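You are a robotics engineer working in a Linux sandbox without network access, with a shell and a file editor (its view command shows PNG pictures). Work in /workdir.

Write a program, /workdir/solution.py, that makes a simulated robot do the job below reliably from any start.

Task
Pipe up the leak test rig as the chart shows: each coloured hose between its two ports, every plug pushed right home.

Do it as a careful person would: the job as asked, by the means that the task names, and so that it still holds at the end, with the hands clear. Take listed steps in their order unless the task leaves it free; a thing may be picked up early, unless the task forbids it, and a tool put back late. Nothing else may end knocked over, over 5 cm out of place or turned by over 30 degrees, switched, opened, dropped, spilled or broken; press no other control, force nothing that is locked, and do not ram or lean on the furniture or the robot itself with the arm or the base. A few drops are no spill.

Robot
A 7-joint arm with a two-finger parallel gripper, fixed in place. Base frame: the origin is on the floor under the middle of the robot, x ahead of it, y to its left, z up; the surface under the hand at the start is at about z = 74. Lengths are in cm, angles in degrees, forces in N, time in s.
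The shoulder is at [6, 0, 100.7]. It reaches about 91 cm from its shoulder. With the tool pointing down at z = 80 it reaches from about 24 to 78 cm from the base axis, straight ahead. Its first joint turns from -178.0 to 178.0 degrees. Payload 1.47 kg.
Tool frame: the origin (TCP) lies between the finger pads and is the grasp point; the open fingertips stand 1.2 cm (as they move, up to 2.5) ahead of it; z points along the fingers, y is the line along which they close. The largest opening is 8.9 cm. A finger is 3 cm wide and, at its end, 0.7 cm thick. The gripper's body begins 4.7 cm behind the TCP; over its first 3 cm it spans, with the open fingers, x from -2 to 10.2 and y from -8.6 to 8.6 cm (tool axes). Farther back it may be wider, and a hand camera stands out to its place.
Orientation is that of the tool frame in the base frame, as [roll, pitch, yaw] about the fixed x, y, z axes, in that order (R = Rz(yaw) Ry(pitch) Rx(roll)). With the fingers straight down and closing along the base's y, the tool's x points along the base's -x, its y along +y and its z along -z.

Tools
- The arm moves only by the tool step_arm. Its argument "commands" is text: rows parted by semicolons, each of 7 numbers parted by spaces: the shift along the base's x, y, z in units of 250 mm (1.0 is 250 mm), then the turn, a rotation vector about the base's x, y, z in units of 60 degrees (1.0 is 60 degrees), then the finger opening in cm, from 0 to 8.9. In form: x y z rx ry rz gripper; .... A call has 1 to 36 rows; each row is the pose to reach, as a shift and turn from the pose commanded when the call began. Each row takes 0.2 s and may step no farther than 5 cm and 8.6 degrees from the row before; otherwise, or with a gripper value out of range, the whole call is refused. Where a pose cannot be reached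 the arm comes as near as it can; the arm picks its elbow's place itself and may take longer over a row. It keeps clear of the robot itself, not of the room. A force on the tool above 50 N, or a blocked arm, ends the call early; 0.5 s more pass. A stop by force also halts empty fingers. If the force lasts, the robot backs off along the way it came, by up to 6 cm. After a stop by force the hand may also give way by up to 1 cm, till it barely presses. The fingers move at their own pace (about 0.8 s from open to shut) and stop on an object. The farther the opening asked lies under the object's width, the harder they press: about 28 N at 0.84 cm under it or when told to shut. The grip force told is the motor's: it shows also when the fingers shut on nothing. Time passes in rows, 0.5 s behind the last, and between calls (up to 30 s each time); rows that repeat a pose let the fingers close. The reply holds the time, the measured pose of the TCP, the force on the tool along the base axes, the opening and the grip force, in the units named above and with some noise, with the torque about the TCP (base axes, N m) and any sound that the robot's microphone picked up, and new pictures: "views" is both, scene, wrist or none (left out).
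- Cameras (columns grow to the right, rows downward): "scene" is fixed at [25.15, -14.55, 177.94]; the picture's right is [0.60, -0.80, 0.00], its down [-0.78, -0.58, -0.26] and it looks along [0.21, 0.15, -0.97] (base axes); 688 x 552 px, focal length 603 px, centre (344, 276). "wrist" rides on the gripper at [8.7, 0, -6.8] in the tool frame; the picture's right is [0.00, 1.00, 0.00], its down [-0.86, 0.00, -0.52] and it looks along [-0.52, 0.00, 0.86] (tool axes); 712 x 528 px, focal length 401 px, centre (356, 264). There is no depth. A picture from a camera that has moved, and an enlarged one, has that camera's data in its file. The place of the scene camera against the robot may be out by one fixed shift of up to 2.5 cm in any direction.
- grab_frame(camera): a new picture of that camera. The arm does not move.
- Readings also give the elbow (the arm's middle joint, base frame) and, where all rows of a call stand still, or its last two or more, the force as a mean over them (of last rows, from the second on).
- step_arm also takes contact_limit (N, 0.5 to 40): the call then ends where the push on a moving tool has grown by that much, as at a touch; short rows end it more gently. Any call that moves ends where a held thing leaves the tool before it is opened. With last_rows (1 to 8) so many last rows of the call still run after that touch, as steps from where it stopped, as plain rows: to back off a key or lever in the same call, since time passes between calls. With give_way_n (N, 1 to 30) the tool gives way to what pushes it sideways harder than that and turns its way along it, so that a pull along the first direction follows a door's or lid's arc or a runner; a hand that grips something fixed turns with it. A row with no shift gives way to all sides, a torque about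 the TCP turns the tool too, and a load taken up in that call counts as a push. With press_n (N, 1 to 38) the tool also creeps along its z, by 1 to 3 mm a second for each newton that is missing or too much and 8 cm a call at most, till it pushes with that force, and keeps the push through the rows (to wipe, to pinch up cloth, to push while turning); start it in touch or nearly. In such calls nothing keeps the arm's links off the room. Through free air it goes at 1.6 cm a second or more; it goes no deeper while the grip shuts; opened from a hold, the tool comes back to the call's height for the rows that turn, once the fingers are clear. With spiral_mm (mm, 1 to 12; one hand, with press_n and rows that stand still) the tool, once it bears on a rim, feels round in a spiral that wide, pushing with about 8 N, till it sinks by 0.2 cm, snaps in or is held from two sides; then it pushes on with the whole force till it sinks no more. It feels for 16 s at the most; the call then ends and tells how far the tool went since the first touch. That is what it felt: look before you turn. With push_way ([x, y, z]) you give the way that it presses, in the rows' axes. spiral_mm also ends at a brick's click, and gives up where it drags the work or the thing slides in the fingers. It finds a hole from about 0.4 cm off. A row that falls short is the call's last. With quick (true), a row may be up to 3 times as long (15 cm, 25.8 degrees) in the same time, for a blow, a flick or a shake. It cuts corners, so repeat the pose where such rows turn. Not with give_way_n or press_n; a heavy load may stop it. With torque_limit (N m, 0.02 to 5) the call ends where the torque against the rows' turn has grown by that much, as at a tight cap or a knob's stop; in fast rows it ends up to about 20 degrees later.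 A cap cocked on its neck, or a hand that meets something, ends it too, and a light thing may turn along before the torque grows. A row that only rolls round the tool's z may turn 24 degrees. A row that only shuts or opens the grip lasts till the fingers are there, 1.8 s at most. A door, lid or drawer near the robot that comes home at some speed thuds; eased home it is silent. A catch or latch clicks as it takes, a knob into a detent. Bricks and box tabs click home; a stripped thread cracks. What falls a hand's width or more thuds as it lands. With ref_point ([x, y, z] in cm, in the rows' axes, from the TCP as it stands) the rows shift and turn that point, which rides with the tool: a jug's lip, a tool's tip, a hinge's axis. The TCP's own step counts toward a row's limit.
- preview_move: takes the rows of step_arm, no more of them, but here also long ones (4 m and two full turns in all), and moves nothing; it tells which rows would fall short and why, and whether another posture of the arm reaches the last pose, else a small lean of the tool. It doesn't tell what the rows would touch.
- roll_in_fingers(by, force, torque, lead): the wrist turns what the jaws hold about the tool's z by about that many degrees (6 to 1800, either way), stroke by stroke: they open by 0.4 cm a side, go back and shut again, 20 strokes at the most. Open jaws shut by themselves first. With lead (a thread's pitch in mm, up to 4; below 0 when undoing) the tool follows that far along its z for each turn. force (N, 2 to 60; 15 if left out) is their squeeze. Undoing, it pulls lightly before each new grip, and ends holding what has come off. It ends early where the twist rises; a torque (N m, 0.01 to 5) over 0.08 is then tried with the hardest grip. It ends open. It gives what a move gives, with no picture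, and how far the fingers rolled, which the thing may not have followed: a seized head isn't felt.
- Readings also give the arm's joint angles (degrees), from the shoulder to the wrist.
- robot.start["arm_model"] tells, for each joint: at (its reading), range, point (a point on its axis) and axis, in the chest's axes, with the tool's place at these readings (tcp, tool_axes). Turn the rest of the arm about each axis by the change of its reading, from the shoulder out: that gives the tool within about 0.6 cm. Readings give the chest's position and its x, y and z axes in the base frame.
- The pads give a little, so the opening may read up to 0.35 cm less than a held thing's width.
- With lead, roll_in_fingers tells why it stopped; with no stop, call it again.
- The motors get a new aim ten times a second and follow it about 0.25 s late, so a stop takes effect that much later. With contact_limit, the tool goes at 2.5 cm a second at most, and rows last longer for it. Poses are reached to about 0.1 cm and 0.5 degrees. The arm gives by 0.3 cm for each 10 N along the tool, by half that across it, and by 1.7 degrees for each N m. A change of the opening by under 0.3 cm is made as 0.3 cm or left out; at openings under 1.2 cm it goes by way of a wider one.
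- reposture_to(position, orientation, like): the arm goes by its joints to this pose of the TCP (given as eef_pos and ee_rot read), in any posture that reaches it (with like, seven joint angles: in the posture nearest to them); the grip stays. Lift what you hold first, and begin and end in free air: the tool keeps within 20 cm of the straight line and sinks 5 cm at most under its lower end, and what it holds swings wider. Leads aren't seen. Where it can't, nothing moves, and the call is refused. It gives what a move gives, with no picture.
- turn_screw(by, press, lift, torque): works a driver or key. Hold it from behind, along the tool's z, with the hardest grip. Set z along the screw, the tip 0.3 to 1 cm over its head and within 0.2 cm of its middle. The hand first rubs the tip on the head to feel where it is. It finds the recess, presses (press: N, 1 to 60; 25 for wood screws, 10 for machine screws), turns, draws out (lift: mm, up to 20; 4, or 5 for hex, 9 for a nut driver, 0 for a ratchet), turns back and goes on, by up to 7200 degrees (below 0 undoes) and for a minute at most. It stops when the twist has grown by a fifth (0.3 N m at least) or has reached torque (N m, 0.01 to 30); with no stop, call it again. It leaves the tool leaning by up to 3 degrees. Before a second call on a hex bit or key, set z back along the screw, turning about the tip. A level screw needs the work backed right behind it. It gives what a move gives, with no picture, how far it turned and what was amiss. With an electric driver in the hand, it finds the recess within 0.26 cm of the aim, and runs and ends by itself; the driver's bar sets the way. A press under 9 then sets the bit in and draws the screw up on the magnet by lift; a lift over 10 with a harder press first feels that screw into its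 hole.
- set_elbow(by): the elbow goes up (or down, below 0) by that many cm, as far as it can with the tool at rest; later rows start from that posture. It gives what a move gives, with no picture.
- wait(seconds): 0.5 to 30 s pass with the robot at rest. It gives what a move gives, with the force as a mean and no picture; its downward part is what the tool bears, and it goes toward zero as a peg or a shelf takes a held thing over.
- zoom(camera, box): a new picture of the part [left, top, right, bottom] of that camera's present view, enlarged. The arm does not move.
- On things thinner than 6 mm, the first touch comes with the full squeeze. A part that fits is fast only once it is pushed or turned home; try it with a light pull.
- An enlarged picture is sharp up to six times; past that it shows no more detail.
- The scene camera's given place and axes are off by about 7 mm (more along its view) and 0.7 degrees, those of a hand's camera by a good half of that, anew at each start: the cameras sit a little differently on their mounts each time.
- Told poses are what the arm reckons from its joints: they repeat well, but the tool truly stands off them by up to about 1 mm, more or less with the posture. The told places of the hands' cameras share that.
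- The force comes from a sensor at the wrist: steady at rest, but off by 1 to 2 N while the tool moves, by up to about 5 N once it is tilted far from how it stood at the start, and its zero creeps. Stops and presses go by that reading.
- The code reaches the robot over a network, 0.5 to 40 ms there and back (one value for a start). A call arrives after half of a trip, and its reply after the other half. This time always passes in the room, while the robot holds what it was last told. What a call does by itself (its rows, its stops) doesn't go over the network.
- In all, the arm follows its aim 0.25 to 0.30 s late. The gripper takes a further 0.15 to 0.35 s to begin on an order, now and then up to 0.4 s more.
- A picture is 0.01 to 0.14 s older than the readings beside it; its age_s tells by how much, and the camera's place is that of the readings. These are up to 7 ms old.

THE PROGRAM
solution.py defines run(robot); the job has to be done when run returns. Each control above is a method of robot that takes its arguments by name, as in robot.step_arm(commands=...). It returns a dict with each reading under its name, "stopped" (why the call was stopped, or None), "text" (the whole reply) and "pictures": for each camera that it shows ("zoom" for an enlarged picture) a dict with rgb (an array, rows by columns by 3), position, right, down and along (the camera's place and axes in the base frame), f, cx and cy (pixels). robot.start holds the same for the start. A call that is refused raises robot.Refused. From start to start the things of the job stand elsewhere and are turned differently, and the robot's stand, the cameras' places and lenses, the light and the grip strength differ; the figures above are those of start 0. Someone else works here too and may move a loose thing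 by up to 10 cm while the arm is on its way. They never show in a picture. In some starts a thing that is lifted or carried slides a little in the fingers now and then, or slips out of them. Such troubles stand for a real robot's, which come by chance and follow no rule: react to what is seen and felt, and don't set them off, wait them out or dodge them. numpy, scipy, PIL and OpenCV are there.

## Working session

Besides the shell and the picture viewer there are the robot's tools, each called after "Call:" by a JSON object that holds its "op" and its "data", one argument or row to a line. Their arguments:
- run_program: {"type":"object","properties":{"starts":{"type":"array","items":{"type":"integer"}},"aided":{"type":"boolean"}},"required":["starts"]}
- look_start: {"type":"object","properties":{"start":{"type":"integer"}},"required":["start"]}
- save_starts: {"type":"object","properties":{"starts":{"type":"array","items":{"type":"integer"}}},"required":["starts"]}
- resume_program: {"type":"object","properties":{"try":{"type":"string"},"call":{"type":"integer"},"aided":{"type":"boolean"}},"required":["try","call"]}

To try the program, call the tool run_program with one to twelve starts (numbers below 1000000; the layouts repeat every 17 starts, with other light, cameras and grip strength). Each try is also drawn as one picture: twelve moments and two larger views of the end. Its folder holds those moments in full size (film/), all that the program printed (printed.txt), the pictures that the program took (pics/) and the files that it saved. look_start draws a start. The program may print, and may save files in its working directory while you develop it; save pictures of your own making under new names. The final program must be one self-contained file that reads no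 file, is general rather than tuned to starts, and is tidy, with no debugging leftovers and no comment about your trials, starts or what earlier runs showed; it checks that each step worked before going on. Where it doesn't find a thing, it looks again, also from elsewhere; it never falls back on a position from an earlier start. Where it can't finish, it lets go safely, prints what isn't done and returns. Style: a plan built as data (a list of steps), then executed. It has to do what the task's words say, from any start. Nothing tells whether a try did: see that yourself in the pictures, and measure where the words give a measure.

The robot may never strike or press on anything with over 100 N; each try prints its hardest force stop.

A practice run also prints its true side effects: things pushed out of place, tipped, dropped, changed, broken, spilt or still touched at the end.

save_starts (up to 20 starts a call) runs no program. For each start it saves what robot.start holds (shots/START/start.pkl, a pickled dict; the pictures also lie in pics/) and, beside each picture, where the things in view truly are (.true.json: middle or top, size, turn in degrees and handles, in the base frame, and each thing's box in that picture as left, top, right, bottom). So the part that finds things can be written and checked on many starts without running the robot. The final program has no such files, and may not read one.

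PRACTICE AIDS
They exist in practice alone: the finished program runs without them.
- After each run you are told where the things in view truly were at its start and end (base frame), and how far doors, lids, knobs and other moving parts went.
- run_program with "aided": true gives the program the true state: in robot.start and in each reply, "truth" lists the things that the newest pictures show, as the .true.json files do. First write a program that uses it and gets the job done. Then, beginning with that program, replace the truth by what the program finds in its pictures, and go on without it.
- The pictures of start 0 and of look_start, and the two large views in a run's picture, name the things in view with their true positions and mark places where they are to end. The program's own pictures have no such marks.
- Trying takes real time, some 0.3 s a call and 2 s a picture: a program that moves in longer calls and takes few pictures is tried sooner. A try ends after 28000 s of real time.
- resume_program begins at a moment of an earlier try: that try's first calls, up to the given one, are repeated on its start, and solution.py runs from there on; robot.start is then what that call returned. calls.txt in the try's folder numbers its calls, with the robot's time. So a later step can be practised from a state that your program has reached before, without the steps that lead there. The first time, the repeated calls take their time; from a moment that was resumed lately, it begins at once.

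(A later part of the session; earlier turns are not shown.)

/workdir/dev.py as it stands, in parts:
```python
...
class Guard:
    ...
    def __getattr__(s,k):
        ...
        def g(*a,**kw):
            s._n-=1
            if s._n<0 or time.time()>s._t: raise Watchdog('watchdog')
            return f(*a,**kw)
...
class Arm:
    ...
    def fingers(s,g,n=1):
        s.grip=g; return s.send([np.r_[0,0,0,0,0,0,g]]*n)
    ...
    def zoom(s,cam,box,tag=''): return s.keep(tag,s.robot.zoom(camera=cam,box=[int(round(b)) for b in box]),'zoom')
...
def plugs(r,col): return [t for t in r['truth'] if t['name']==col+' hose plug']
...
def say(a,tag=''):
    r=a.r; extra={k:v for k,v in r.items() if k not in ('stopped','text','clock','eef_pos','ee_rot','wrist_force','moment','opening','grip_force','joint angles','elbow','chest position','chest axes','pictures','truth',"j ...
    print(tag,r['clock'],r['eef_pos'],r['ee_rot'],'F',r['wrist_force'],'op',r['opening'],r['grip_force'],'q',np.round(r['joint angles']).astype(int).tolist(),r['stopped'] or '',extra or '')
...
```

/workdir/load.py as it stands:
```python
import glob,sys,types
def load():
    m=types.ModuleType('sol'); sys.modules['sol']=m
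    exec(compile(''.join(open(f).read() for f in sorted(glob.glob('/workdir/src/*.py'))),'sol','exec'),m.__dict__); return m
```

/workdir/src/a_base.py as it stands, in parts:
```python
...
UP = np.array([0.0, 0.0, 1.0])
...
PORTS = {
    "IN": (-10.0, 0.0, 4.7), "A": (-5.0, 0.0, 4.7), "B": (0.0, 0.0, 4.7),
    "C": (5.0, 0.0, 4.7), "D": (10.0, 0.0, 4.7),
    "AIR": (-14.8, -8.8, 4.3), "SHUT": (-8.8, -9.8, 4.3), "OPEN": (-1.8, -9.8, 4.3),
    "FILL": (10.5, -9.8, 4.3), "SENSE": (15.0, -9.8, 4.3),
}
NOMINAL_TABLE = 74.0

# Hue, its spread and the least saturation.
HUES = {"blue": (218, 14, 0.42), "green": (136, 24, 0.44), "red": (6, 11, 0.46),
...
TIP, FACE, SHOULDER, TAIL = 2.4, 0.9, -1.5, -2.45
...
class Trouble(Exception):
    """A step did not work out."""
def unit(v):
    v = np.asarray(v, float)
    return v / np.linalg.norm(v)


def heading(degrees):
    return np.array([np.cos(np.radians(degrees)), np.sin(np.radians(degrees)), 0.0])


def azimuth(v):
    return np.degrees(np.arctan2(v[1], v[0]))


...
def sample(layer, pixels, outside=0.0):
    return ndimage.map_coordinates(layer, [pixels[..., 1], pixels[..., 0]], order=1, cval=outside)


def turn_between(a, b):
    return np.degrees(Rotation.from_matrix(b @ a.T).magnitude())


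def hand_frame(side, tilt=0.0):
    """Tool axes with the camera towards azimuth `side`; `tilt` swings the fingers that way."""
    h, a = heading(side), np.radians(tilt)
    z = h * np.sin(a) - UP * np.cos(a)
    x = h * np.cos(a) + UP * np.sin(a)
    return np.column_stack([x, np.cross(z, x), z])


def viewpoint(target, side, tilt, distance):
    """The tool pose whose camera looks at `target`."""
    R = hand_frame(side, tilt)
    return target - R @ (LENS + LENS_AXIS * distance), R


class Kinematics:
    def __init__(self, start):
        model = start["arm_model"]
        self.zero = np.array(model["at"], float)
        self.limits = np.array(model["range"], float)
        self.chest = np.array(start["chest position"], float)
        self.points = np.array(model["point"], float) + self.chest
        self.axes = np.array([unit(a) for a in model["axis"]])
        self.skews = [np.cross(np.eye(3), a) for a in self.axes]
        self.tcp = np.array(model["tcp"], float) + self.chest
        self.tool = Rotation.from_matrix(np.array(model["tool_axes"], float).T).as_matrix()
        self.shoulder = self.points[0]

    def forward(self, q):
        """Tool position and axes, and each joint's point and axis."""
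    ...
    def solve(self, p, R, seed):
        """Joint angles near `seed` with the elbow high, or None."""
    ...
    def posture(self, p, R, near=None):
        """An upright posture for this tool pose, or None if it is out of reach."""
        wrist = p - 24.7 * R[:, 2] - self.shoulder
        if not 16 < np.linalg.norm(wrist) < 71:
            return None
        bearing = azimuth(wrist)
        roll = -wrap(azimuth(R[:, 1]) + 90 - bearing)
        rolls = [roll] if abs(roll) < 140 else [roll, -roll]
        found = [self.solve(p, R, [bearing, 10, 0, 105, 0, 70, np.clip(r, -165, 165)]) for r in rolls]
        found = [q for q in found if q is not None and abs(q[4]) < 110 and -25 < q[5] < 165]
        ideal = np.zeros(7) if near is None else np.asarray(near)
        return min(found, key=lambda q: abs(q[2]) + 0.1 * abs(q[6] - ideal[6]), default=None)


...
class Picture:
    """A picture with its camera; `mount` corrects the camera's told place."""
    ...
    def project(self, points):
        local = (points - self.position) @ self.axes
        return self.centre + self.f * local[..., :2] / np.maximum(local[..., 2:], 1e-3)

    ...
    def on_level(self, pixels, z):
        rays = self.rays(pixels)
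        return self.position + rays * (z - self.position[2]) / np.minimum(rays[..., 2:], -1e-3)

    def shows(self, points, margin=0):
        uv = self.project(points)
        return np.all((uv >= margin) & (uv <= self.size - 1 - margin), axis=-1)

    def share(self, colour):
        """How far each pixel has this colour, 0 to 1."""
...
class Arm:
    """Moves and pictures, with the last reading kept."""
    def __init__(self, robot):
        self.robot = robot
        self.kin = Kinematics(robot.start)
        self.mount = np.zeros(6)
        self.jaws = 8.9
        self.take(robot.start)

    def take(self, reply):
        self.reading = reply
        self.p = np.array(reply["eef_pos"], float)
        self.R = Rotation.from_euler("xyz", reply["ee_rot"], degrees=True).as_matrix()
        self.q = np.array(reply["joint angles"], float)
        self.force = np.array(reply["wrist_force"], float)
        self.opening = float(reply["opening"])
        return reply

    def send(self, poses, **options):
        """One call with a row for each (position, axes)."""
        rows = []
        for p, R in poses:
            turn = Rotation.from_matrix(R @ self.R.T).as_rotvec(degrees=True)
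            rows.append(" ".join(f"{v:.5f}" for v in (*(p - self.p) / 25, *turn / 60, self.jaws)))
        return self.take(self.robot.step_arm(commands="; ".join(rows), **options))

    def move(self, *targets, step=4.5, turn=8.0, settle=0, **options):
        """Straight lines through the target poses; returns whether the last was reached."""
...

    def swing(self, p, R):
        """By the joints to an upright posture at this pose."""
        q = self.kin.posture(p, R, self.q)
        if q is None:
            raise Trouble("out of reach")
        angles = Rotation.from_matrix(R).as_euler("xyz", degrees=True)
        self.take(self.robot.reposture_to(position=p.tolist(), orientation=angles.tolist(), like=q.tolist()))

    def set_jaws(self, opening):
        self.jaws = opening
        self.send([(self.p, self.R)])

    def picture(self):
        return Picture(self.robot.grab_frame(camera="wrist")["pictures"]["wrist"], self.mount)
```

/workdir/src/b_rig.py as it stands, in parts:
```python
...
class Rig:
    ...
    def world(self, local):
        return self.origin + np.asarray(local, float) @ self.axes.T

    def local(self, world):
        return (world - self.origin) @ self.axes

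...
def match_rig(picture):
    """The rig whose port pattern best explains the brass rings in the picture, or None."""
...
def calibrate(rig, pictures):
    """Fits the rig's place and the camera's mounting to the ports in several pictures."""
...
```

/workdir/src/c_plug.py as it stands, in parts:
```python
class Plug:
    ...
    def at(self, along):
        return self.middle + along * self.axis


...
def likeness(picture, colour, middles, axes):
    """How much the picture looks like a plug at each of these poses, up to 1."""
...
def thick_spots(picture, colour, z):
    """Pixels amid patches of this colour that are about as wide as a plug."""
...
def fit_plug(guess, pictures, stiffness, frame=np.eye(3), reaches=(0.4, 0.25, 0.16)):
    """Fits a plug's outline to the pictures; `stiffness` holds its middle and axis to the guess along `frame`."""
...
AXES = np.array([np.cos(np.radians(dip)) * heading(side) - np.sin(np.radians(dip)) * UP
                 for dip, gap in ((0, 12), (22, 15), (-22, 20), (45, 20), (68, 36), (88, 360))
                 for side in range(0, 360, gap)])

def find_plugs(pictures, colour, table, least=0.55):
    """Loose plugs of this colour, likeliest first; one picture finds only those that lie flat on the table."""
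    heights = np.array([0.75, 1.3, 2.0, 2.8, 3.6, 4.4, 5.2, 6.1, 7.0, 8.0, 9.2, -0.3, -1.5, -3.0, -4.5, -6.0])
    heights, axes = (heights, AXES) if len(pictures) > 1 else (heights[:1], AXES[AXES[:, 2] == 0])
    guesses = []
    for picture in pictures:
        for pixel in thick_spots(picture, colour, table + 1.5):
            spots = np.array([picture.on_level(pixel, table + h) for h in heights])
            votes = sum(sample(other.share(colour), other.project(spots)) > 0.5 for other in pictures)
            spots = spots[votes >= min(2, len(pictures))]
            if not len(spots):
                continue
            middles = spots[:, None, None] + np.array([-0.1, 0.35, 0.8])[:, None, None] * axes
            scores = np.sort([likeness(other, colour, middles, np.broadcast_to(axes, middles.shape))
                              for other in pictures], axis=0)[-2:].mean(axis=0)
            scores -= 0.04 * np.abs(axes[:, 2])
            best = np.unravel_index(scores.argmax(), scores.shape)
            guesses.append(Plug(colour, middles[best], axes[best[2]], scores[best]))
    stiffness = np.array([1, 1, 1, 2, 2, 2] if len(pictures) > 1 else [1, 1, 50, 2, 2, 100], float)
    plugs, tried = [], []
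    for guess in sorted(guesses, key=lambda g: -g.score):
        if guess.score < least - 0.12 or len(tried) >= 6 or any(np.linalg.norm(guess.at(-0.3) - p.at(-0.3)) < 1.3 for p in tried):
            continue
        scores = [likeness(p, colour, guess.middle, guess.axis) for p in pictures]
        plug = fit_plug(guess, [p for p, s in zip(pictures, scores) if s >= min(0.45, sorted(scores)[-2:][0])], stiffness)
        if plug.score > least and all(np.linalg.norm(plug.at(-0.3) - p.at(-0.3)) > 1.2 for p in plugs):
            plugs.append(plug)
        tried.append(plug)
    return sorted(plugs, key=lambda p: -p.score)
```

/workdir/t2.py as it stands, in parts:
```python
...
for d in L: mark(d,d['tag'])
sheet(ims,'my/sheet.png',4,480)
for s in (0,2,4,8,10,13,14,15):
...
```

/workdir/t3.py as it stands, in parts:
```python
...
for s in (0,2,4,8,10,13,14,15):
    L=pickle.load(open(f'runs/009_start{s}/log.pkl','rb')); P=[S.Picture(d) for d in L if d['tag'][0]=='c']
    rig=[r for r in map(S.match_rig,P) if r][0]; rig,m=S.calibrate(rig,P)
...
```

```bash
cd /workdir; cat > src/d_room.py <<'E'


# The rig's parts (u from, u to, v from, v to, top), the red button among them.
RIG_BLOCKS = np.array([
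    (-18.3, 18.3, -15.3, 4.3, 0.5), (-12.4, 12.4, -2.8, 4.0, 4.7), (-16.8, -13.0, -10.6, -3.6, 4.3),
    (-16.7, -13.3, -7.1, -3.7, 6.2), (-10.3, -0.3, -11.3, -8.3, 4.3), (-0.3, 8.5, -10.8, -8.8, 3.8),
    (8.5, 17.0, -11.7, -7.8, 4.3)])
ARCHES = (-21.0, 21.0, -16.0, 5.0, 15.0)
TABLE_FRONT = -30.0

# Balls (x, y, z, radius) that cover the hand and the wrist.
HAND = np.array([(x * sx, y * sy, z, r) for x, y, z, r in [
    (0.8, 3.2, -2.5, 1.0), (0.5, 5.3, -4.8, 1.2), (0.5, 5.3, -7.0, 1.2), (1.3, 3.8, -5.5, 1.1), (1.3, 0, -5.5, 1.1),
    (1.9, 3.4, -10.0, 1.3), (2.3, 2.3, -14.5, 1.5)] for sx in (-1, 1) for sy in (-1, 1)]
    + [(-4.9, y, z, 0.6) for y in (-1.2, 1.2) for z in (-8.5, -11.3)]
    + [(9.3, 0, -8.0, 2.0), (6.0, 0, -9.5, 1.5), (0, 0, -17.6, 4.3), (0, 0, -21.0, 5.0), (0, 0, -25.5, 6.5)])
PAD_CORNER, PAD_ROUNDING = np.array([1.2, 0.0, 2.1]), 0.35


def finger_balls(opening):
    return np.array([(x * sx, (opening / 2 + r) * sy, z, r) for x, z, r in [
        (PAD_CORNER[0], PAD_CORNER[2], PAD_ROUNDING), (1.0, 0.9, 0.55), (1.0, -1.0, 0.6)]
        for sx in (-1, 1) for sy in (-1, 1)])


class Room:
    """What the hand must keep clear of: table, rig, the chart behind it and the plugs already in."""

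    def __init__(self, rig):
        self.rig = rig
        self.filled = set()

    def gaps(self, points, arches=False):
        u, v, w = np.moveaxis(self.rig.local(points), -1, 0)
        posts = [(a - 0.75, a + 0.75, b - 0.75, b + 0.75, c + 4.5) for a, b, c in map(PORTS.get, self.filled)]
        blocks = np.array([*RIG_BLOCKS, *posts, *([ARCHES] if arches and posts else [])]).T
        out = np.array([np.maximum(blocks[0] - u[..., None], u[..., None] - blocks[1]),
                        np.maximum(blocks[2] - v[..., None], v[..., None] - blocks[3]), w[..., None] - blocks[4]])
        to_blocks = np.linalg.norm(np.maximum(out, 0), axis=0) + np.minimum(out.max(axis=0), 0)
        to_chart = np.max([np.abs(u) - 36, (3.5 + 0.42 * w - v) * 0.92, w - 27.5], axis=0)
        return np.min([w, to_blocks.min(axis=-1), to_chart], axis=0)

    def clearance(self, p, R, balls=HAND, arches=False):
        return (self.gaps(p + balls[:, :3] @ R.T, arches) - balls[:, 3]).min()

    def is_free(self, p, R, margin=2.0):
        return self.clearance(p, R, np.vstack([HAND, finger_balls(4.0)]), arches=True) > margin

    def floor_under(self, point, reach=1.0):
        """The height of the highest surface at or beside this point."""
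        u, v, _ = self.rig.local(point)
        tops = [top for u0, u1, v0, v1, top in RIG_BLOCKS if u0 - reach < u < u1 + reach and v0 - reach < v < v1 + reach]
        return self.rig.table + max(tops, default=0.0)


class Grasp:
    """A hold on a plug with the fingers at `angle` to its axis, rolled about it and turned off it by `skew`."""

    def __init__(self, plug, angle, roll, skew, opening):
        self.plug, self.angle, self.opening = plug, angle, opening
        level = np.cross(plug.axis, UP)
        top = unit(np.cross(level, plug.axis)) if np.linalg.norm(level) > 0.05 else heading(0)
        top = Rotation.from_rotvec(np.radians(roll) * plug.axis).apply(top)
        axis = Rotation.from_rotvec(np.radians(skew) * top).apply(plug.axis)
        sine, cosine = np.sin(np.radians(angle)), np.cos(np.radians(angle))
        x, z = axis * sine + top * cosine, axis * cosine - top * sine
        self.R = np.column_stack([x, np.cross(z, x), z])
        if angle < 50:
            along, corner = FACE - 0.65 - 2 * PAD_CORNER[0] * sine, PAD_CORNER * [-1, 1, 1]
        else:
            along, corner = -0.3, PAD_CORNER * [0, 1, 1] + [0, 0, PAD_CORNER[0] * cosine]
        self.p = plug.at(-0.8) + (along + 0.8) * axis - 0.25 * top - self.R @ corner
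        self.top = top

    def swept(self):
        """Points beside the plug that the fingers pass as they shut."""
        sides = np.linspace(1.1, self.opening / 2 + 0.8, 5)
        return np.array([self.plug.at(-0.8) + s * np.cross(self.top, self.R[:, 1]) + t * self.R[:, 1]
                         for s in np.linspace(-1.2, 1.2, 7) for t in (*sides, *-sides)])


def clutter(grasp, pictures):
    """How much of the fingers' way is taken by hoses and other plugs."""
    points = grasp.swept()
    seen = [np.max([sample(p.share(colour), p.project(points)) for colour in COLOURS], axis=0)
            for p in pictures if p.shows(points).all()]
    return float(np.min(seen, axis=0).mean()) if seen else 0.0


def best_grasp(plugs, pictures, room, kin, angles, handicap=lambda grasp: 0.0):
    """The least awkward grasp with one of these angles that is clear and within reach, or None."""
    options = []
    for plug in plugs:
        steep = abs(plug.axis[2])
        rolls = range(-180, 180, 30) if steep > 0.5 else (0, -10, 10, -25, 25, -45, 45)
        for roll, skew, opening in itertools.product(rolls, (0, -12, 12, -22, 22), (3.0, 2.3)):
            if abs(skew) > 12 and opening < 3:
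                continue
            mess = clutter(Grasp(plug, angles[0], roll, skew, opening), pictures)
            for angle, cost in zip(angles, itertools.count(0, 0.6)):
                grasp = Grasp(plug, angle, roll, skew, opening)
                cost += 12 * mess + abs(skew) / 12 + abs(roll) / 30 * (1 - steep) + (3.0 - opening) + 4 * (1 - plug.score)
                grasp.cost = cost + 0.25 * (plug.middle[2] - room.rig.table) + handicap(grasp)
                options.append(grasp)
    tests = 0
    for grasp in sorted(options, key=lambda g: g.cost):
        if room.clearance(grasp.p, grasp.R) < 0.6 or room.clearance(grasp.p, grasp.R, finger_balls(grasp.opening)) < -0.15:
            continue
        q = kin.posture(grasp.p, grasp.R)
        if q is not None and abs(q[6]) < 170 and kin.solve(grasp.p + 12 * UP, grasp.R, q) is not None:
            return grasp
        tests += 1
        if tests > 120:
            break
    return None
E
sed -i 's/^# Hue, its spread and the least saturation./COLOURS = ("blue", "red", "yellow", "green", "white")\n# Hue, its spread and the least saturation./' src/a_base.py
cat > t5.py <<'E'
from load import load; S=load()
import pickle,numpy as np,time
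L=pickle.load(open('my/layouts.pkl','rb'))
for lay in range(17):
    s=lay if L[lay][0] else lay+17
    st=pickle.load(open(f'shots/{s}/start.pkl','rb')); kin=S.Kinematics(st)
    rig=S.Rig(*L[s][0]); room=S.Room(rig); txt=''; t0=time.time()
    for col in S.COLOURS:
        P=[]
        for t in L[s][1]:
            if t['name']==col+' hose plug':
                c=np.array(t['centre'])+[0,0,.05]; a=S.heading(t['yaw']-90)
                if a@rig.axes[:,1]>0.2: a=-a
                P.append(S.Plug(col,c,a,1.0))
        g=S.best_grasp(P,[],room,kin,(30,36,42))
        if g: txt+=f" {col[0]}:{g.angle},{g.cost:.1f}"
        else:
            g=S.best_grasp(P,[],room,kin,(75,60,90,105,120)); txt+=f" {col[0]}:MOVE({g and g.angle})"
        txt+=str(np.round(rig.local(P[0].middle)[:2]).astype(int)).replace(' ',',').replace(',,',',')
    print(lay,txt,f'{time.time()-t0:.1f}')
E
python3 t5.py
```

```text
0  b:36,0.8[-20,-26] r:36,0.8[,17,-26] y:30,0.2[-45,-22] g:42,3.6[-25,-15] w:30,0.2[,30,-21] 1.2
1  b:30,1.2[-21,-25] r:30,1.2[,15,-24] y:36,1.8[-45,-12] g:36,0.8[-33,-16] w:42,1.4[,31,-18] 1.3
2  b:42,1.4[-15,-23] r:42,1.4[,17,-26] y:30,1.2[-43,-25] g:42,2.4[-28,-25] w:MOVE(75)[32,-4] 1.6
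3  b:MOVE(75)[-28,-10] r:42,1.4[,22,-18] y:30,0.2[-40,-21] g:MOVE(75)[-38,-9] w:30,0.2[,31,-25] 1.7
4  b:42,1.4[-27,-18] r:MOVE(75)[23,-8] y:30,0.2[-36,-24] g:MOVE(75)[-38,-17] w:36,0.8[,35,-19] 1.8
5  b:MOVE(75)[-26,-8] r:MOVE(75)[,22,-13] y:MOVE(75)[-44,-11] g:42,2.4[-22,-18] w:36,0.8[,35,-19] 2.0
6  b:36,1.8[-23,-20] r:30,0.2[,19,-21] y:30,0.2[-32,-22] g:30,2.0[-38,-10] w:36,1.8[,37,-13] 1.2
7  b:36,0.8[-24,-20] r:30,0.2[,22,-24] y:30,0.2[-35,-27] g:MOVE(75)[-35,-5] w:30,0.2[,30,-22] 1.4
8  b:MOVE(75)[-27,-5] r:MOVE(75)[23,-6] y:MOVE(75)[-44,-8] g:MOVE(75)[-34,-14] w:36,1.1[,35,-10] 2.3
9  b:30,0.2[-24,-22] r:30,1.2[,12,-25] y:MOVE(75)[-45,-14] g:MOVE(75)[-39,-21] w:36,0.8[,28,-18] 1.7
10  b:30,1.2[-17,-26] r:MOVE(75)[,14,-21] y:36,2.6[-43,-21] g:30,0.2[-25,-23] w:MOVE(90)[35,-1] 1.8
11  b:MOVE(75)[-29,-6] r:MOVE(75)[23,-9] y:30,0.2[-40,-23] g:36,0.8[-30,-21] w:MOVE(75)[38,-2] 1.9
12  b:30,0.2[-18,-28] r:MOVE(75)[,13,-22] y:30,2.0[-41,-26] g:42,2.4[-26,-25] w:MOVE(75)[,35,-10] 1.8
13  b:42,2.4[-25,-16] r:MOVE(75)[,22,-10] y:36,0.8[-34,-23] g:MOVE(75)[-35,-12] w:30,1.2[,20,-20] 1.8
14  b:30,0.2[-28,-25] r:30,1.2[,15,-23] y:30,0.2[-43,-22] g:36,0.8[-33,-16] w:42,1.4[,26,-19] 1.2
15  b:30,1.2[-15,-23] r:MOVE(75)[26,-8] y:MOVE(90)[-41,-5] g:36,1.8[-30,-21] w:42,1.4[,27,-18] 1.7
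16  b:36,1.8[-22,-25] r:MOVE(75)[22,-9] y:30,0.2[-33,-26] g:MOVE(75)[-30,-19] w:MOVE(75)[,24,-16] 2.1
```

```bash
cd /workdir; python3 - <<'E'
s=open('src/a_base.py').read()
old=s[s.index('    def swing(self, p, R):'):s.index('    def set_jaws')]
new='''    def swing(self, q, pose=None, splits=2):
        """By the joints to this posture, whose tool pose may be given exactly."""
        p, R = pose or self.kin.forward(q)[:2]
        angles = Rotation.from_matrix(R).as_euler("xyz", degrees=True)
        try:
            self.take(self.robot.reposture_to(position=p.tolist(), orientation=angles.tolist(), like=q.tolist()))
        except self.robot.Refused:
            if not splits:
                raise Trouble("the arm cannot get there")
            self.swing((self.q + q) / 2, None, splits - 1)
            self.swing(q, pose, splits - 1)

    def glide(self, point, *targets, step=3.5):
        """Takes a point of the tool along straight lines, turning the way round that the joints allow."""
        poses, q0, p0, R0 = [], self.q, self.p, self.R
        for p, R in targets:
            q = self.kin.posture(p, R, q0)
            if q is None:
                raise Trouble("out of reach")
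            a, b = p0 + R0 @ point, p + R @ point
            ends = [Rotation.from_matrix(S @ self.kin.forward(k)[1].T).as_rotvec() for S, k in ((R0, q0), (R, q))]
            turns = [Rotation.from_rotvec(ends[0] * (1 - t) + ends[1] * t).as_matrix() @ self.kin.forward(q0 + t * (q - q0))[1]
                     for t in np.linspace(0, 1, 61)]
            turned = max(map(turn_between, turns, turns[1:])) * 60
            n = int(np.clip(np.ceil(max(np.linalg.norm(b - a) / step, turned / 7.0)), 1, 60))
            for k in np.linspace(0, 60, n + 1)[1:]:
                low = min(int(k), 59)
                spin = Rotation.from_matrix(turns[low + 1] @ turns[low].T).as_rotvec() * (k - low)
                S = Rotation.from_rotvec(spin).as_matrix() @ turns[low]
                poses.append((a + (b - a) * k / 60 - S @ point, S))
            q0, p0, R0 = q, p, R
        if not self.move(*poses, step=4.9, turn=8.4) and not self.reading["stopped"]:
            self.swing(q0, (p0, R0))

'''
s=s.replace(old,new)
s=s.replace('''    def picture(self):
        return Picture(self.robot.grab_frame(camera="wrist")["pictures"]["wrist"], self.mount)
''','''    def picture(self):
        picture = Picture(self.robot.grab_frame(camera="wrist")["pictures"]["wrist"], self.mount)
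        self.cast = picture.cast
        return picture

    def close_up(self, box):
        return Picture(self.robot.zoom(camera="wrist", box=box)["pictures"]["zoom"], self.mount, self.cast)
''')
s=s.replace("        self.jaws = 8.9\n","        self.cast = None\n        self.jaws = 8.9\n")
open('src/a_base.py','w').write(s)

s=open('src/c_plug.py').read()
s=s[:s.index('def find_plugs')]+'''def find_plugs(pictures, colour, room, least=0.62):
    """Loose plugs of this colour, likeliest first; one picture finds only those that lie flat on the table."""
    table, stereo = room.rig.table, len(pictures) > 1
    heights = np.array([0.75, 1.3, 2.0, 2.8, 3.6, 4.4, 5.2, 6.1, 7.0, 8.0, 9.2, 0.0, -1.0, -2.2, -3.5, -5.0])
    heights, axes = (heights, AXES) if stereo else (heights[:1], AXES[AXES[:, 2] == 0])
    guesses = []
    for picture in pictures:
        for pixel in thick_spots(picture, colour, table + 1.5):
            spots = np.array([picture.on_level(pixel, table + h) for h in heights])
            votes = sum(sample(other.share(colour), other.project(spots)) > 0.5 for other in pictures)
            spots = spots[(votes >= 1 + stereo) & room.may_hold_plug(spots)]
            if not len(spots):
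                continue
            middles = spots[:, None, None] + np.array([-0.1, 0.35, 0.8])[:, None, None] * axes
            scores = np.mean([likeness(other, colour, middles, np.broadcast_to(axes, middles.shape))
                              for other in pictures], axis=0)
            scores -= 0.04 * np.abs(axes[:, 2]) + 0.01 * np.abs(spots[:, None, None, 2] - table - 0.75)
            best = np.unravel_index(scores.argmax(), scores.shape)
            guesses.append(Plug(colour, middles[best], axes[best[2]], scores[best]))
    stiffness = np.array([1, 1, 1, 2, 2, 2] if stereo else [1, 1, 50, 2, 2, 100], float)
    fits = []
    for guess in sorted(guesses, key=lambda g: -g.score):
        if guess.score > least - 0.15 and len(fits) < 6 and all(np.linalg.norm(guess.at(-0.3) - p.at(-0.3)) > 1.3 for p in fits):
            fits.append(fit_plug(guess, pictures, stiffness))

    def merit(plug):
        gap = min(end[2] - room.floor_under(end) for end in (plug.at(TIP), plug.at(SHOULDER)))
        return plug.score - 0.06 * np.clip(gap - 1.2, 0, 4)

    def overlap(a, b):
        return any(np.linalg.norm(np.cross(b.at(-0.3) - p.position, unit(a.at(-0.3) - p.position))) < 1.0 for p in pictures)

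    plugs = []
    for plug in sorted(fits, key=merit, reverse=True):
        if plug.score > least and room.may_hold_plug(plug.middle) and not any(overlap(plug, other) for other in plugs):
            plugs.append(plug)
    return [plug for plug in plugs[:2] if plug.score > plugs[0].score - 0.2]
'''
open('src/c_plug.py','w').write(s)

s=open('src/d_room.py').read()
s=s.replace('''    def floor_under(''','''    def may_hold_plug(self, points):
        """Whether a loose plug could be at these points."""
        local = self.rig.local(points)
        u, v, w = np.moveaxis(local, -1, 0)
        possible = (np.abs(u) < 62) & (-38 < v) & (v < 18) & ((self.gaps(points, chart=False) > 0.2) | (v < TABLE_FRONT))
        for port in self.filled:
            possible &= np.linalg.norm((local - PORTS[port] - 1.5 * UP) * [1, 1, 0.5], axis=-1) > 1.3
        return possible

    def floor_under(''')
s=s.replace("def gaps(self, points, arches=False):","def gaps(self, points, arches=False, chart=True):")
s=s.replace("return np.min([w, to_blocks.min(axis=-1), to_chart], axis=0)","return np.min([w, to_blocks.min(axis=-1), to_chart if chart else w], axis=0)")
open('src/d_room.py','w').write(s)
E
cat > src/e_job.py <<'E'


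STEEP_ANGLES, SHALLOW_ANGLES = (75, 90, 60, 105, 120), (30, 36, 42)
HOIST = 41.0
LANE = -22.0
GRIP = np.array([-0.9, 0.0, 1.8])
SEARCH_SPOTS = [(0, -20), (-30, -16), (28, -16), (-10, -5), (10, -5), (-44, -12), (42, -10), (-28, 4), (28, 4), (0, 8)]


class Job:
    def __init__(self, robot):
        self.arm = Arm(robot)
        self.kin = self.arm.kin
        self.rig = self.room = None
        self.held = None
        self.hints = {colour: [] for colour in COLOURS}

    # Getting about

    def travel(self, p, R):
        """With an empty hand to a pose in free air, over the top where the direct way is not clear."""
        start, goal = self.arm.q, self.kin.posture(p, R, self.arm.q)
        if goal is None:
            raise Trouble("out of reach")
        balls = np.vstack([HAND, finger_balls(self.arm.jaws)])

        def clearance(q):
            return self.room.clearance(*self.kin.forward(q)[:2], balls, arches=True)

        def least_clearance(route):
            return min(clearance(a + t * (b - a)) for a, b in zip([start] + route, route) for t in np.linspace(0, 1, 14))

        lift = np.eye(7)[1]
        routes = ([[goal]] + [[(start + goal) / 2 - k * lift, goal] for k in (12, 25)]
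                  + [[start - k * lift, goal - k * lift, goal] for k in (15, 30, 45)])
        enough = min(2.5, clearance(start) - 0.3, clearance(goal) - 0.3)
        route = next((r for r in routes if least_clearance(r) > enough), None) or max(routes, key=least_clearance)
        for q in route[:-1]:
            self.arm.swing(q)
        self.arm.swing(goal, (p, R))
        if np.linalg.norm(self.arm.p - p) > 1.0:
            raise Trouble("the arm was stopped on its way")

    def is_usable(self, pose):
        return self.room.is_free(*pose) and self.kin.posture(*pose) is not None

    def look(self, target, side, tilt, distance):
        """A picture of `target` from about this side and tilt, or None."""
        for turn, more, farther in sorted(itertools.product((0, -25, 25), (0, 12, 24), (0, 7)), key=lambda o: np.abs(o).sum()):
            pose = viewpoint(target, side + turn, tilt + more, distance + farther)
            if self.is_usable(pose):
                self.travel(*pose)
                return self.arm.picture()
        return None

    def look_twice(self, target, axis, shift=0):
        """Two pictures of `target` from places set across `axis`; `shift` picks other places."""
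        bearing, present = azimuth(target - self.kin.shoulder), azimuth(self.arm.R[:, 1]) + 90
        options = [(1.5 * abs(heading(bearing + turn) @ axis) + abs(wrap(present - bearing) - turn) / 150
                    + (tilts[0] > 10) + (distance - 28) / 8, bearing + turn, tilts, distance)
                   for turn in range(-120, 121, 30) for tilts in ((10, 52), (33, 70)) for distance in (28, 36, 44)]
        usable = ([viewpoint(target, side, tilt, distance) for tilt in tilts] for _, side, tilts, distance in sorted(options))
        usable = list(itertools.islice((poses for poses in usable if all(map(self.is_usable, poses))), shift + 1))
        pictures = []
        for pose in sorted(usable[-1] if usable else [], key=lambda pose: turn_between(self.arm.R, pose[1])):
            self.travel(*pose)
            pictures.append(self.arm.picture())
        return pictures

    # Finding things

    def find_rig(self):
        rig = match_rig(Picture(self.arm.robot.start["pictures"]["wrist"]))
        for tilt, bearing in itertools.product((55, 42), (30, 0, 60, -30, 90, -60)):
            if rig is None:
                pose = viewpoint(self.kin.shoulder * [1, 1, 0] + 56 * heading(bearing) + NOMINAL_TABLE * UP, bearing, tilt, 50)
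                q = self.kin.posture(*pose)
                if q is not None:
                    self.arm.swing(q, pose)
                    rig = match_rig(self.arm.picture())
        if rig is None:
            raise Trouble("the rig was not found")
        self.rig, self.room = rig, Room(rig)

    def survey(self):
        """Measures the rig and the camera, and notes where the hoses lie."""
        self.find_rig()
        back = self.rig.right + 90
        views = [((-4, -5, 4.5), 80, 0, 30), ((-5, -6, 4.5), 60, 55, 25), ((0, -5, 4.5), 0, 55, 32),
                 ((5, -6, 4.5), -60, 55, 25), ((4, -5, 4.5), -80, 0, 30)]
        pictures = [self.look(self.rig.world(spot), back + side, tilt, distance) for spot, side, tilt, distance in views]
        self.rig, self.arm.mount = calibrate(self.rig, [p for p in pictures if p])
        self.room = Room(self.rig)
        for u, side in ((28, -25), (-32, 25)):
            picture = self.look(self.rig.world((u, -13, 0)), back + side, 45, 42)
            for colour in COLOURS if picture else ():
                self.hints[colour] += find_plugs([picture], colour, self.room)

    def locate(self, colour, shift):
        """The loose plugs of a hose, and the pictures that show them."""
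        hints = sorted(self.hints[colour], key=lambda p: -p.score)
        queue = [(np.mean([q.middle for q in hints if np.linalg.norm(q.middle - p.middle) < 10], axis=0), p.axis) for p in hints[:1]]
        queue += [(self.rig.world((u, v, 1)), np.zeros(3)) for u, v in SEARCH_SPOTS]
        followed = []
        for _ in range(len(SEARCH_SPOTS) + 5):
            if not queue:
                break
            target, axis = queue.pop(0)
            pictures = self.look_twice(target, axis, shift)
            plugs = find_plugs(pictures, colour, self.room) if pictures else []
            if plugs and plugs[0].score > 0.72:
                self.hints[colour] = plugs
                return plugs, pictures
            for lead in plugs + [plug for p in pictures for plug in find_plugs([p], colour, self.room)]:
                if len(followed) < 4 and all(np.linalg.norm(lead.middle - other) > 5 for other in followed):
                    followed.append(lead.middle)
                    queue.insert(0, (lead.middle, lead.axis))
                    break
        raise Trouble(f"no loose {colour} plug was found")

    # Holding a plug

    def pick(self, grasp, pictures):
        """Takes the plug, after a last look from just above it."""
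        arm, way = self.arm, unit(grasp.top + UP)
        above = next((h for h in (9, 13, 17) if self.room.is_free(grasp.p + h * UP, grasp.R, 1.0)), 20)
        if self.kin.posture(grasp.p + above * UP, grasp.R) is None:
            above = 12
        self.travel(grasp.p + above * UP, grasp.R)
        arm.set_jaws(grasp.opening)
        arm.move((grasp.p + 6 * way, grasp.R), settle=1)
        near = arm.picture()
        plug = fit_plug(grasp.plug, pictures + [near], np.array([1, 1, 1, 2, 2, 2.0]), reaches=(0.4, 0.25))
        plug = fit_plug(plug, [near], np.array([3, 3, 60, 3, 3, 100.0]), reaches=(0.3, 0.16))
        if plug.score < 0.6:
            raise Trouble("the plug is no longer where it was seen")
        grasp = grasp.renewed(plug)
        arm.move((grasp.p + 2.0 * way, grasp.R))
        arm.move((grasp.p, grasp.R), step=0.5, settle=1, contact_limit=6)
        if np.linalg.norm(arm.p - grasp.p) > 0.5:
            raise Trouble("something is under the fingers")
        flat = np.array([1.0, 0.0, 1.0])
        self.held = Plug(plug.colour, (plug.middle - arm.p) @ arm.R * flat, plug.axis @ arm.R * flat)
        arm.set_jaws(0.0)
        if not self.holds():
            raise Trouble("the fingers did not shut on the plug alone")
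        arm.move((arm.p + 8 * way, arm.R), step=2.5)
        self.check_hold()

    def holds(self):
        return self.arm.jaws == 0 and 1.2 < self.arm.opening < 1.8

    def check_hold(self):
        if not self.holds():
            raise Trouble("the plug slipped out")

    def held_angle(self):
        return np.degrees(np.arctan2(self.held.axis[0], self.held.axis[2]))

    def measure_hold(self):
        """Updates how the plug sits between the fingers."""
        arm = self.arm
        picture = arm.close_up([206, 200, 506, 500])
        guess = Plug(self.held.colour, arm.p + arm.R @ self.held.middle, arm.R @ self.held.axis)
        sight = unit(guess.middle - picture.position)
        frame = np.column_stack([np.cross(arm.R[:, 1], sight), arm.R[:, 1], sight])
        plug = fit_plug(guess, [picture], np.array([2, 10, 40, 60, 20, 60.0]), frame)
        self.held = Plug(plug.colour, (plug.middle - arm.p) @ arm.R, plug.axis @ arm.R, plug.score)

    def level_pose(self, middle, side):
        """The tool pose that holds the plug level at `middle`, its tip towards `side`."""
        R = hand_frame(side, 90 - self.held_angle())
        return middle - R @ self.held.middle, R

    def upright_pose(self, tip, side):
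        """The tool pose that holds the plug's tip down at `tip`, the hand leaning towards `side`."""
        R = hand_frame(side, -self.held_angle())
        return tip - R @ self.held.at(TIP), R

    def reachable(self, p, R):
        """This pose, drawn in towards the robot's comfortable range as far as needed."""
        for share in np.linspace(0, 1, 11):
            wrist = p - 24.7 * R[:, 2] - self.kin.shoulder
            nearer = p + share * (40 * unit(wrist * [1, 1, 0]) - wrist * [1, 1, 0])
            if self.kin.posture(nearer, R) is not None:
                return nearer, R
        raise Trouble("out of reach")

    def carry(self, *poses, step=3.5):
        self.arm.glide(GRIP, *poses, step=step)
        self.check_hold()
        if self.arm.reading["stopped"]:
            raise Trouble("the hand was stopped while carrying")

    def hoist(self):
        """Lifts the whole hose off the table."""
        arm = self.arm
        u, v, _ = self.rig.local(arm.p)
        self.carry(self.reachable(self.rig.world((u, v, 30)), arm.R),
                   self.reachable(self.rig.world((0.85 * u, LANE, HOIST)), arm.R))

    def put_down(self, colour, anchor):
        """Lays the held plug in front of the rig, where it can be taken with a shallow grasp."""
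        arm, rig = self.arm, self.rig
        if anchor is None:
            way = 1 if rig.local(arm.p)[0] < 5 else -1
            self.hoist()
            path = [(-22 * way, LANE, HOIST), (-20 * way, LANE, 24), (-8 * way, LANE - 1, 5), (2 * way, LANE - 1, 1.6)]
        else:
            way, u = 1, PORTS[anchor][0]
            here = rig.local(arm.p)
            path = [(u - 4, LANE + 1, max(here[2], 10)), (u, LANE, 3), (u + 6, LANE, 1.6)]
        side = rig.right + (0 if way > 0 else 180)
        self.carry(*[self.reachable(*self.level_pose(rig.world(spot), side)) for spot in path])
        arm.move((arm.p - 0.7 * UP, arm.R), step=0.4, contact_limit=4)
        self.hints[colour] = [Plug(colour, arm.p + arm.R @ self.held.middle, heading(side), 1.0)]
        self.let_go(UP)

    def let_go(self, way):
        arm = self.arm
        arm.set_jaws(2.8)
        self.held = None
        clear = arm.p + 5 * way
        height = max(self.rig.table + 16 - clear[2], 6) + 4 * (abs(self.rig.local(clear)[1] + 5) < 14)
        arm.move((clear, arm.R), self.reachable(clear + height * UP, arm.R), step=3.0)
        arm.set_jaws(8.9)

    def fetch(self, colour, anchor, attempt):
        """Ends with a loose plug of this hose held in a shallow grasp."""
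        for _ in range(3):
            plugs, pictures = self.locate(colour, attempt)
            grasp = best_grasp(plugs, pictures, self.room, self.kin, SHALLOW_ANGLES)
            if grasp is not None:
                return self.pick(grasp, pictures)
            grasp = best_grasp(plugs, pictures, self.room, self.kin, STEEP_ANGLES)
            if grasp is None:
                raise Trouble("the plug cannot be reached")
            self.pick(grasp, pictures)
            self.put_down(colour, anchor)
        raise Trouble("the plug does not lie fit for a grasp")

    # Plugging in

    def lean_for(self, port):
        """The side towards which the hand leans at this port."""
        def awkwardness(turn):
            p, R = self.upright_pose(self.rig.port(port) - 1.5 * UP, self.rig.right + turn)
            q = self.kin.posture(p, R)
            if q is None or abs(q[6]) > 165:
                return np.inf
            return abs(turn + 10) / 40 + 3 * max(0, 1.5 - self.room.clearance(p, R)) + 2 * self.crowding(port, turn)
        turn = min((0, -20, -40, -60, 20, -80, 180, -160, -140), key=awkwardness)
        return self.rig.right + turn

    def crowding(self, port, turn):
        ahead = np.array(PORTS[port]) + 4.5 * heading(turn)
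        return sum(max(0, 1 - np.linalg.norm(ahead - PORTS[other]) / 3.5) for other in self.room.filled)

    def bring(self, colour, port, anchor):
        """Carries the held plug to just above its port; a free end is laid in front of the rig on the way."""
        rig, side = self.rig, self.lean_for(port)
        u, v, w = PORTS[port]
        if anchor is None:
            self.hoist()
            path = [(u + 9, LANE, HOIST - 4), (u + 8, LANE, 24), (u - 1, LANE + 3, 13), (u, v, w + 5)]
            self.hints[colour] = [Plug(colour, rig.world((u + 7, LANE, 1)), heading(rig.right), 1.0)]
        else:
            a, b, _ = PORTS[anchor]
            self.carry(self.reachable(rig.world((a + 3, min(b, v) - 6, 19)), self.arm.R))
            path = [((a + u) / 2 + 2, (b + v) / 2 - 2, 19), (u + 2, v, 17), (u, v, w + 5)]
        self.carry(*[self.reachable(*self.upright_pose(rig.world(spot), side)) for spot in path])
        return side

    def push_home(self, port, side):
        arm, mouth = self.arm, self.rig.port(port)
        self.measure_hold()
        arm.move(self.upright_pose(mouth + 0.4 * UP, side), step=1.5, settle=2)
        arm.send([(arm.p, arm.R)] * 4, press_n=22, spiral_mm=5, push_way=[0, 0, -1])
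        if "snap" not in str(arm.reading.get("heard")):
            raise Trouble("the plug did not snap in")
        self.room.filled.add(port)
        self.let_go(unit(heading(side) + 0.8 * UP))

    def recover(self, colour, anchor):
        if self.held is not None and self.holds():
            self.arm.move((self.arm.p + 6 * UP, self.arm.R), step=1.5)
            self.put_down(colour, anchor)
        elif self.arm.jaws < 8:
            self.let_go(UP)

    def connect(self, colour, port, other):
        anchor = other if other in self.room.filled else None
        for attempt in range(3):
            try:
                self.fetch(colour, anchor, attempt)
                return self.push_home(port, self.bring(colour, port, anchor))
            except Trouble as trouble:
                print(f"{colour} to {port}: {trouble}")
                self.recover(colour, anchor)
        raise Trouble(f"{colour} is not in {port}")


CHART = [("blue", "AIR", "IN"), ("red", "OPEN", "A"), ("yellow", "SHUT", "B"),
         ("green", "SENSE", "C"), ("white", "FILL", "D")]
PLAN = [("survey",)] + [("connect", colour, *ports) for colour, front, back in CHART for ports in ((front, back), (back, front))]


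def run(robot):
    job = Job(robot)
    for name, *arguments in PLAN:
        try:
            getattr(job, name)(*arguments)
        except Trouble as trouble:
            print("Not done:", trouble)
E
python3 - <<'E'
s=open('/workdir/src/d_room.py').read()
s=s.replace("        self.plug, self.angle, self.opening = plug, angle, opening\n","        self.plug, self.angle, self.roll, self.skew, self.opening = plug, angle, roll, skew, opening\n")
s=s.replace("    def swept(self):","    def renewed(self, plug):\n        return Grasp(plug, self.angle, self.roll, self.skew, self.opening)\n\n    def swept(self):")
open('/workdir/src/d_room.py','w').write(s)
E
cat > trace.py <<'E'
"""dev harness: logs every call and the job's steps, with the truth where there is one"""
import time,pickle,numpy as np,traceback,cv2
class Watchdog(BaseException): pass
SKIP=('stopped','text','clock','eef_pos','ee_rot','wrist_force','moment','opening','grip_force','joint angles','elbow','chest position','chest axes','pictures','truth',"joints allow a turn about the tool's z of",'mean force')
class Spy:
    def __init__(s,robot,calls,secs):
        s._r=robot; s._n=calls; s._t0=time.time(); s._t=s._t0+secs; s.start=robot.start; s.Refused=robot.Refused
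        s.f=open('trace.txt','w'); s.k=0; s.truth={}; s.log=[]; s.tag=''; s.last=robot.start
    def note(s,*a): print(*a,file=s.f,flush=True)
    def __getattr__(s,k):
        f=getattr(s._r,k)
        def g(**kw):
            s._n-=1
            if s._n<0 or time.time()>s._t: raise Watchdog('watchdog')
            try: r=f(**kw)
            except s.Refused as e:
                s.note('   REFUSED',k,str(e)[:200]); raise
            s.k+=1
            if r.get('pictures'):
                if r.get('truth'):
                    for n in {t['name'] for t in r['truth']}: s.truth[n]=[t for t in r['truth'] if t['name']==n]
                for key,pic in r['pictures'].items():
                    d=dict(pic); d['rgb']=cv2.imencode('.png',d['rgb'])[1]
                    d.update(tag=f"{s.k} {s.tag}",cam=kw.get('camera'),key=key,truth=r.get('truth'),eef=s.last['eef_pos'],rot=s.last['ee_rot'],opening=s.last['opening']); s.log.append(d)
                s.note(f'   {s.k} pic#{len(s.log)-1}',k,kw.get('camera'))
            else:
                s.last=r
                opt={a:b for a,b in kw.items() if a not in('commands','position','orientation','like')}
                s.note(f'   {s.k}',k[:6],kw.get('commands','').count(';')+1,opt or '',r['clock'],r['eef_pos'],np.round(r['ee_rot']).astype(int).tolist(),'F',r['wrist_force'],'op',r['opening'],'q',np.round(r['joint angles']).astype(int).tolist(),r['stopped'] or '',{a:b for a,b in r.items() if a not in SKIP} or '')
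                if 'press_n' in kw: s.note('      TEXT',r['text'].replace('\n',' | ')[-420:])
            return r
        return g
def fmt(v,n=2): return '['+' '.join(f'{x:.{n}f}' for x in v)+']'
def go(S,robot,calls=700,secs=1500,scene=True,plan=None,setup=None):
    spy=Spy(robot,calls,secs); J=S.Job; state={}
    def terr(job,plug):
        tt=spy.truth.get(plug.colour+' hose plug') or []
        if not tt: return ''
        t=min(tt,key=lambda t:np.linalg.norm(t['centre']-plug.middle))
        return f"err{fmt(plug.middle-t['centre'])} yaw{S.wrap(S.azimuth(plug.axis)-t['yaw']+90):.0f} tilt{np.degrees(np.arccos(abs(plug.axis[2]))):.0f}/{t['tilt']}"
    def desc(job,p): return f"{p.colour} {fmt(job.rig.local(p.middle),1)} az{S.wrap(S.azimuth(p.axis)-job.rig.right):.0f} dip{-np.degrees(np.arcsin(p.axis[2])):.0f} s{p.score:.2f} {terr(job,p)}"
    def shot(job,point,k=2.2):
        if not scene: return
        c=robot.start['pictures']['scene']; d=np.asarray(point)-c['position']; z=d@c['along']
        u,v=c['cx']+c['f']*(d@c['right'])/z,c['cy']+c['f']*(d@c['down'])/z; h,w=c['rgb'].shape[:2]
        k=max(1,z/c['f']*w/(110/k)); a,b=w/2/k,h/2/k; u=np.clip(u,a,w-a); v=np.clip(v,b,h-b)
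        spy.zoom(camera='scene',box=[int(u-a),int(v-b),int(u+a),int(v+b)])
    def wrap(name,before=None,after=None):
        if not hasattr(J,name): return
        f=getattr(J,name)
        def g(job,*a,**kw):
            state['job']=job; old=spy.tag; spy.tag=name
            spy.note('>',name,*[x for x in a if isinstance(x,(str,int,float,type(None)))],before(job,*a) if before else '')
            try: r=f(job,*a,**kw)
            except S.Trouble as e:
                spy.note('!',name,e)
                if name in('pick','push_home','bring','put_down'): spy.tag='FAIL '+name; shot(job,job.arm.p,3)
                raise
            finally: spy.tag=old
            if after: spy.tag='/'+name; spy.note('<',name,after(job,r,*a) or ''); spy.tag=old
            return r
        setattr(J,name,g)
    def world_held(job): return S.Plug(job.held.colour,job.arm.p+job.arm.R@job.held.middle,job.arm.R@job.held.axis,job.held.score)
    def held(job): return f"held {fmt(job.held.middle)} ang{job.held_angle():.1f} y{job.held.axis[1]:.3f} s{job.held.score:.2f}"
    def after_survey(job,r):
        pickle.dump((job.rig.origin,job.rig.right,job.arm.mount),open('rig.pkl','wb'))
        return f"{fmt(job.rig.origin)} {job.rig.right:.1f} mount{fmt(job.arm.mount[:3])}{fmt(np.degrees(job.arm.mount[3:]))}\n"+'\n'.join('    '+desc(job,p) for c in job.hints.values() for p in c)
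    wrap('survey',None,after_survey); wrap('connect',None,lambda job,r,*a: shot(job,job.rig.world((0,-10,3)),1.6))
    wrap('locate',None,lambda job,r,*a:' | '.join(desc(job,p) for p in r[0]))
    wrap('pick',lambda job,g,*a:f"angle{g.angle} roll{g.roll} skew{g.skew} op{g.opening} cost{g.cost:.1f} {fmt(job.rig.local(g.plug.middle),1)}",lambda job,r,*a:held(job))
    wrap('measure_hold',lambda job,*a:state.update(prior=world_held(job)) or held(job),lambda job,r,*a:held(job)+' '+terr(job,world_held(job))+' prior '+terr(job,state['prior']))
    wrap('bring',None,lambda job,r,*a:(shot(job,job.arm.p,2.2),f'lean {S.wrap(r-job.rig.right):.0f}')[1])
    for n in('push_home','put_down','recover','let_go','hoist','inspect','stand_clear','reseat','tug'): wrap(n)
    if plan: S.PLAN=plan(S.PLAN)
    if setup: setup(S,spy)
    try: S.run(spy)
    except Watchdog: print('WATCHDOG')
    except Exception: print(traceback.format_exc()[-900:])
    pickle.dump(spy.log,open('log.pkl','wb'))
    job=state.get('job')
    print('filled',job and job.room and len(job.room.filled),'clock',spy.last['clock'],'calls',spy.k,'real',round(time.time()-spy._t0))
E
mv trace.py spy.py
cat > solution.py <<'E'
import sys
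sys.path.insert(0,'/workdir')
from load import load; S=load()
import spy
def run(robot): spy.go(S,robot,calls=300,secs=700,plan=lambda P:P[:5])
E
cat > sheet.py <<'E'
import sys,pickle,cv2,numpy as np
def read(d):
    L=pickle.load(open(d+'/log.pkl','rb'))
    for x in L:
        if x['rgb'].ndim<3: x['rgb']=cv2.imdecode(x['rgb'],1)
    return L
def sheet(ims,out,cols=4,w=500):
    T=[]
    for im,tag in ims:
        h=int(w*0.78); s=min(w/im.shape[1],h/im.shape[0]); x=cv2.resize(im,None,fx=s,fy=s,interpolation=cv2.INTER_AREA)
        t=np.zeros((h,w,3),np.uint8); t[:x.shape[0],:x.shape[1]]=x[:h,:w]; cv2.putText(t,str(tag),(5,20),0,0.6,(0,255,255),2); T.append(t)
    while len(T)%cols: T.append(np.zeros_like(T[0]))
    cv2.imwrite(out,np.vstack([np.hstack(T[i:i+cols]) for i in range(0,len(T),cols)]))
if __name__=='__main__':
    L=read(sys.argv[1]); a=sys.argv[2] if len(sys.argv)>2 else 'all'
    idx=range(len(L)) if a=='all' else [i for i,x in enumerate(L) if x.get('cam')=='scene'] if a=='scene' else [i for i,x in enumerate(L) if a[1:] in x['tag']] if a[0]=='=' else eval(a)
    cols=int(sys.argv[3]) if len(sys.argv)>3 else 4; w=int(sys.argv[4]) if len(sys.argv)>4 else 450
    sheet([(L[i]['rgb'][...,::-1].copy(),f"#{i} {L[i]['tag']}") for i in idx],'my/sheet.png',cols,w)
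E
python3 -c "
from load import load; S=load(); print(S.PLAN)"; python3 -m pyflakes --version
```

```text
[('survey',), ('connect', 'blue', 'AIR', 'IN'), ('connect', 'blue', 'IN', 'AIR'), ('connect', 'red', 'OPEN', 'A'), ('connect', 'red', 'A', 'OPEN'), ('connect', 'yellow', 'SHUT', 'B'), ('connect', 'yellow', 'B', 'SHUT'), ('connect', 'green', 'SENSE', 'C'), ('connect', 'green', 'C', 'SENSE'), ('connect', 'white', 'FILL', 'D'), ('connect', 'white', 'D', 'FILL')]
python3.13: No module named pyflakes
```

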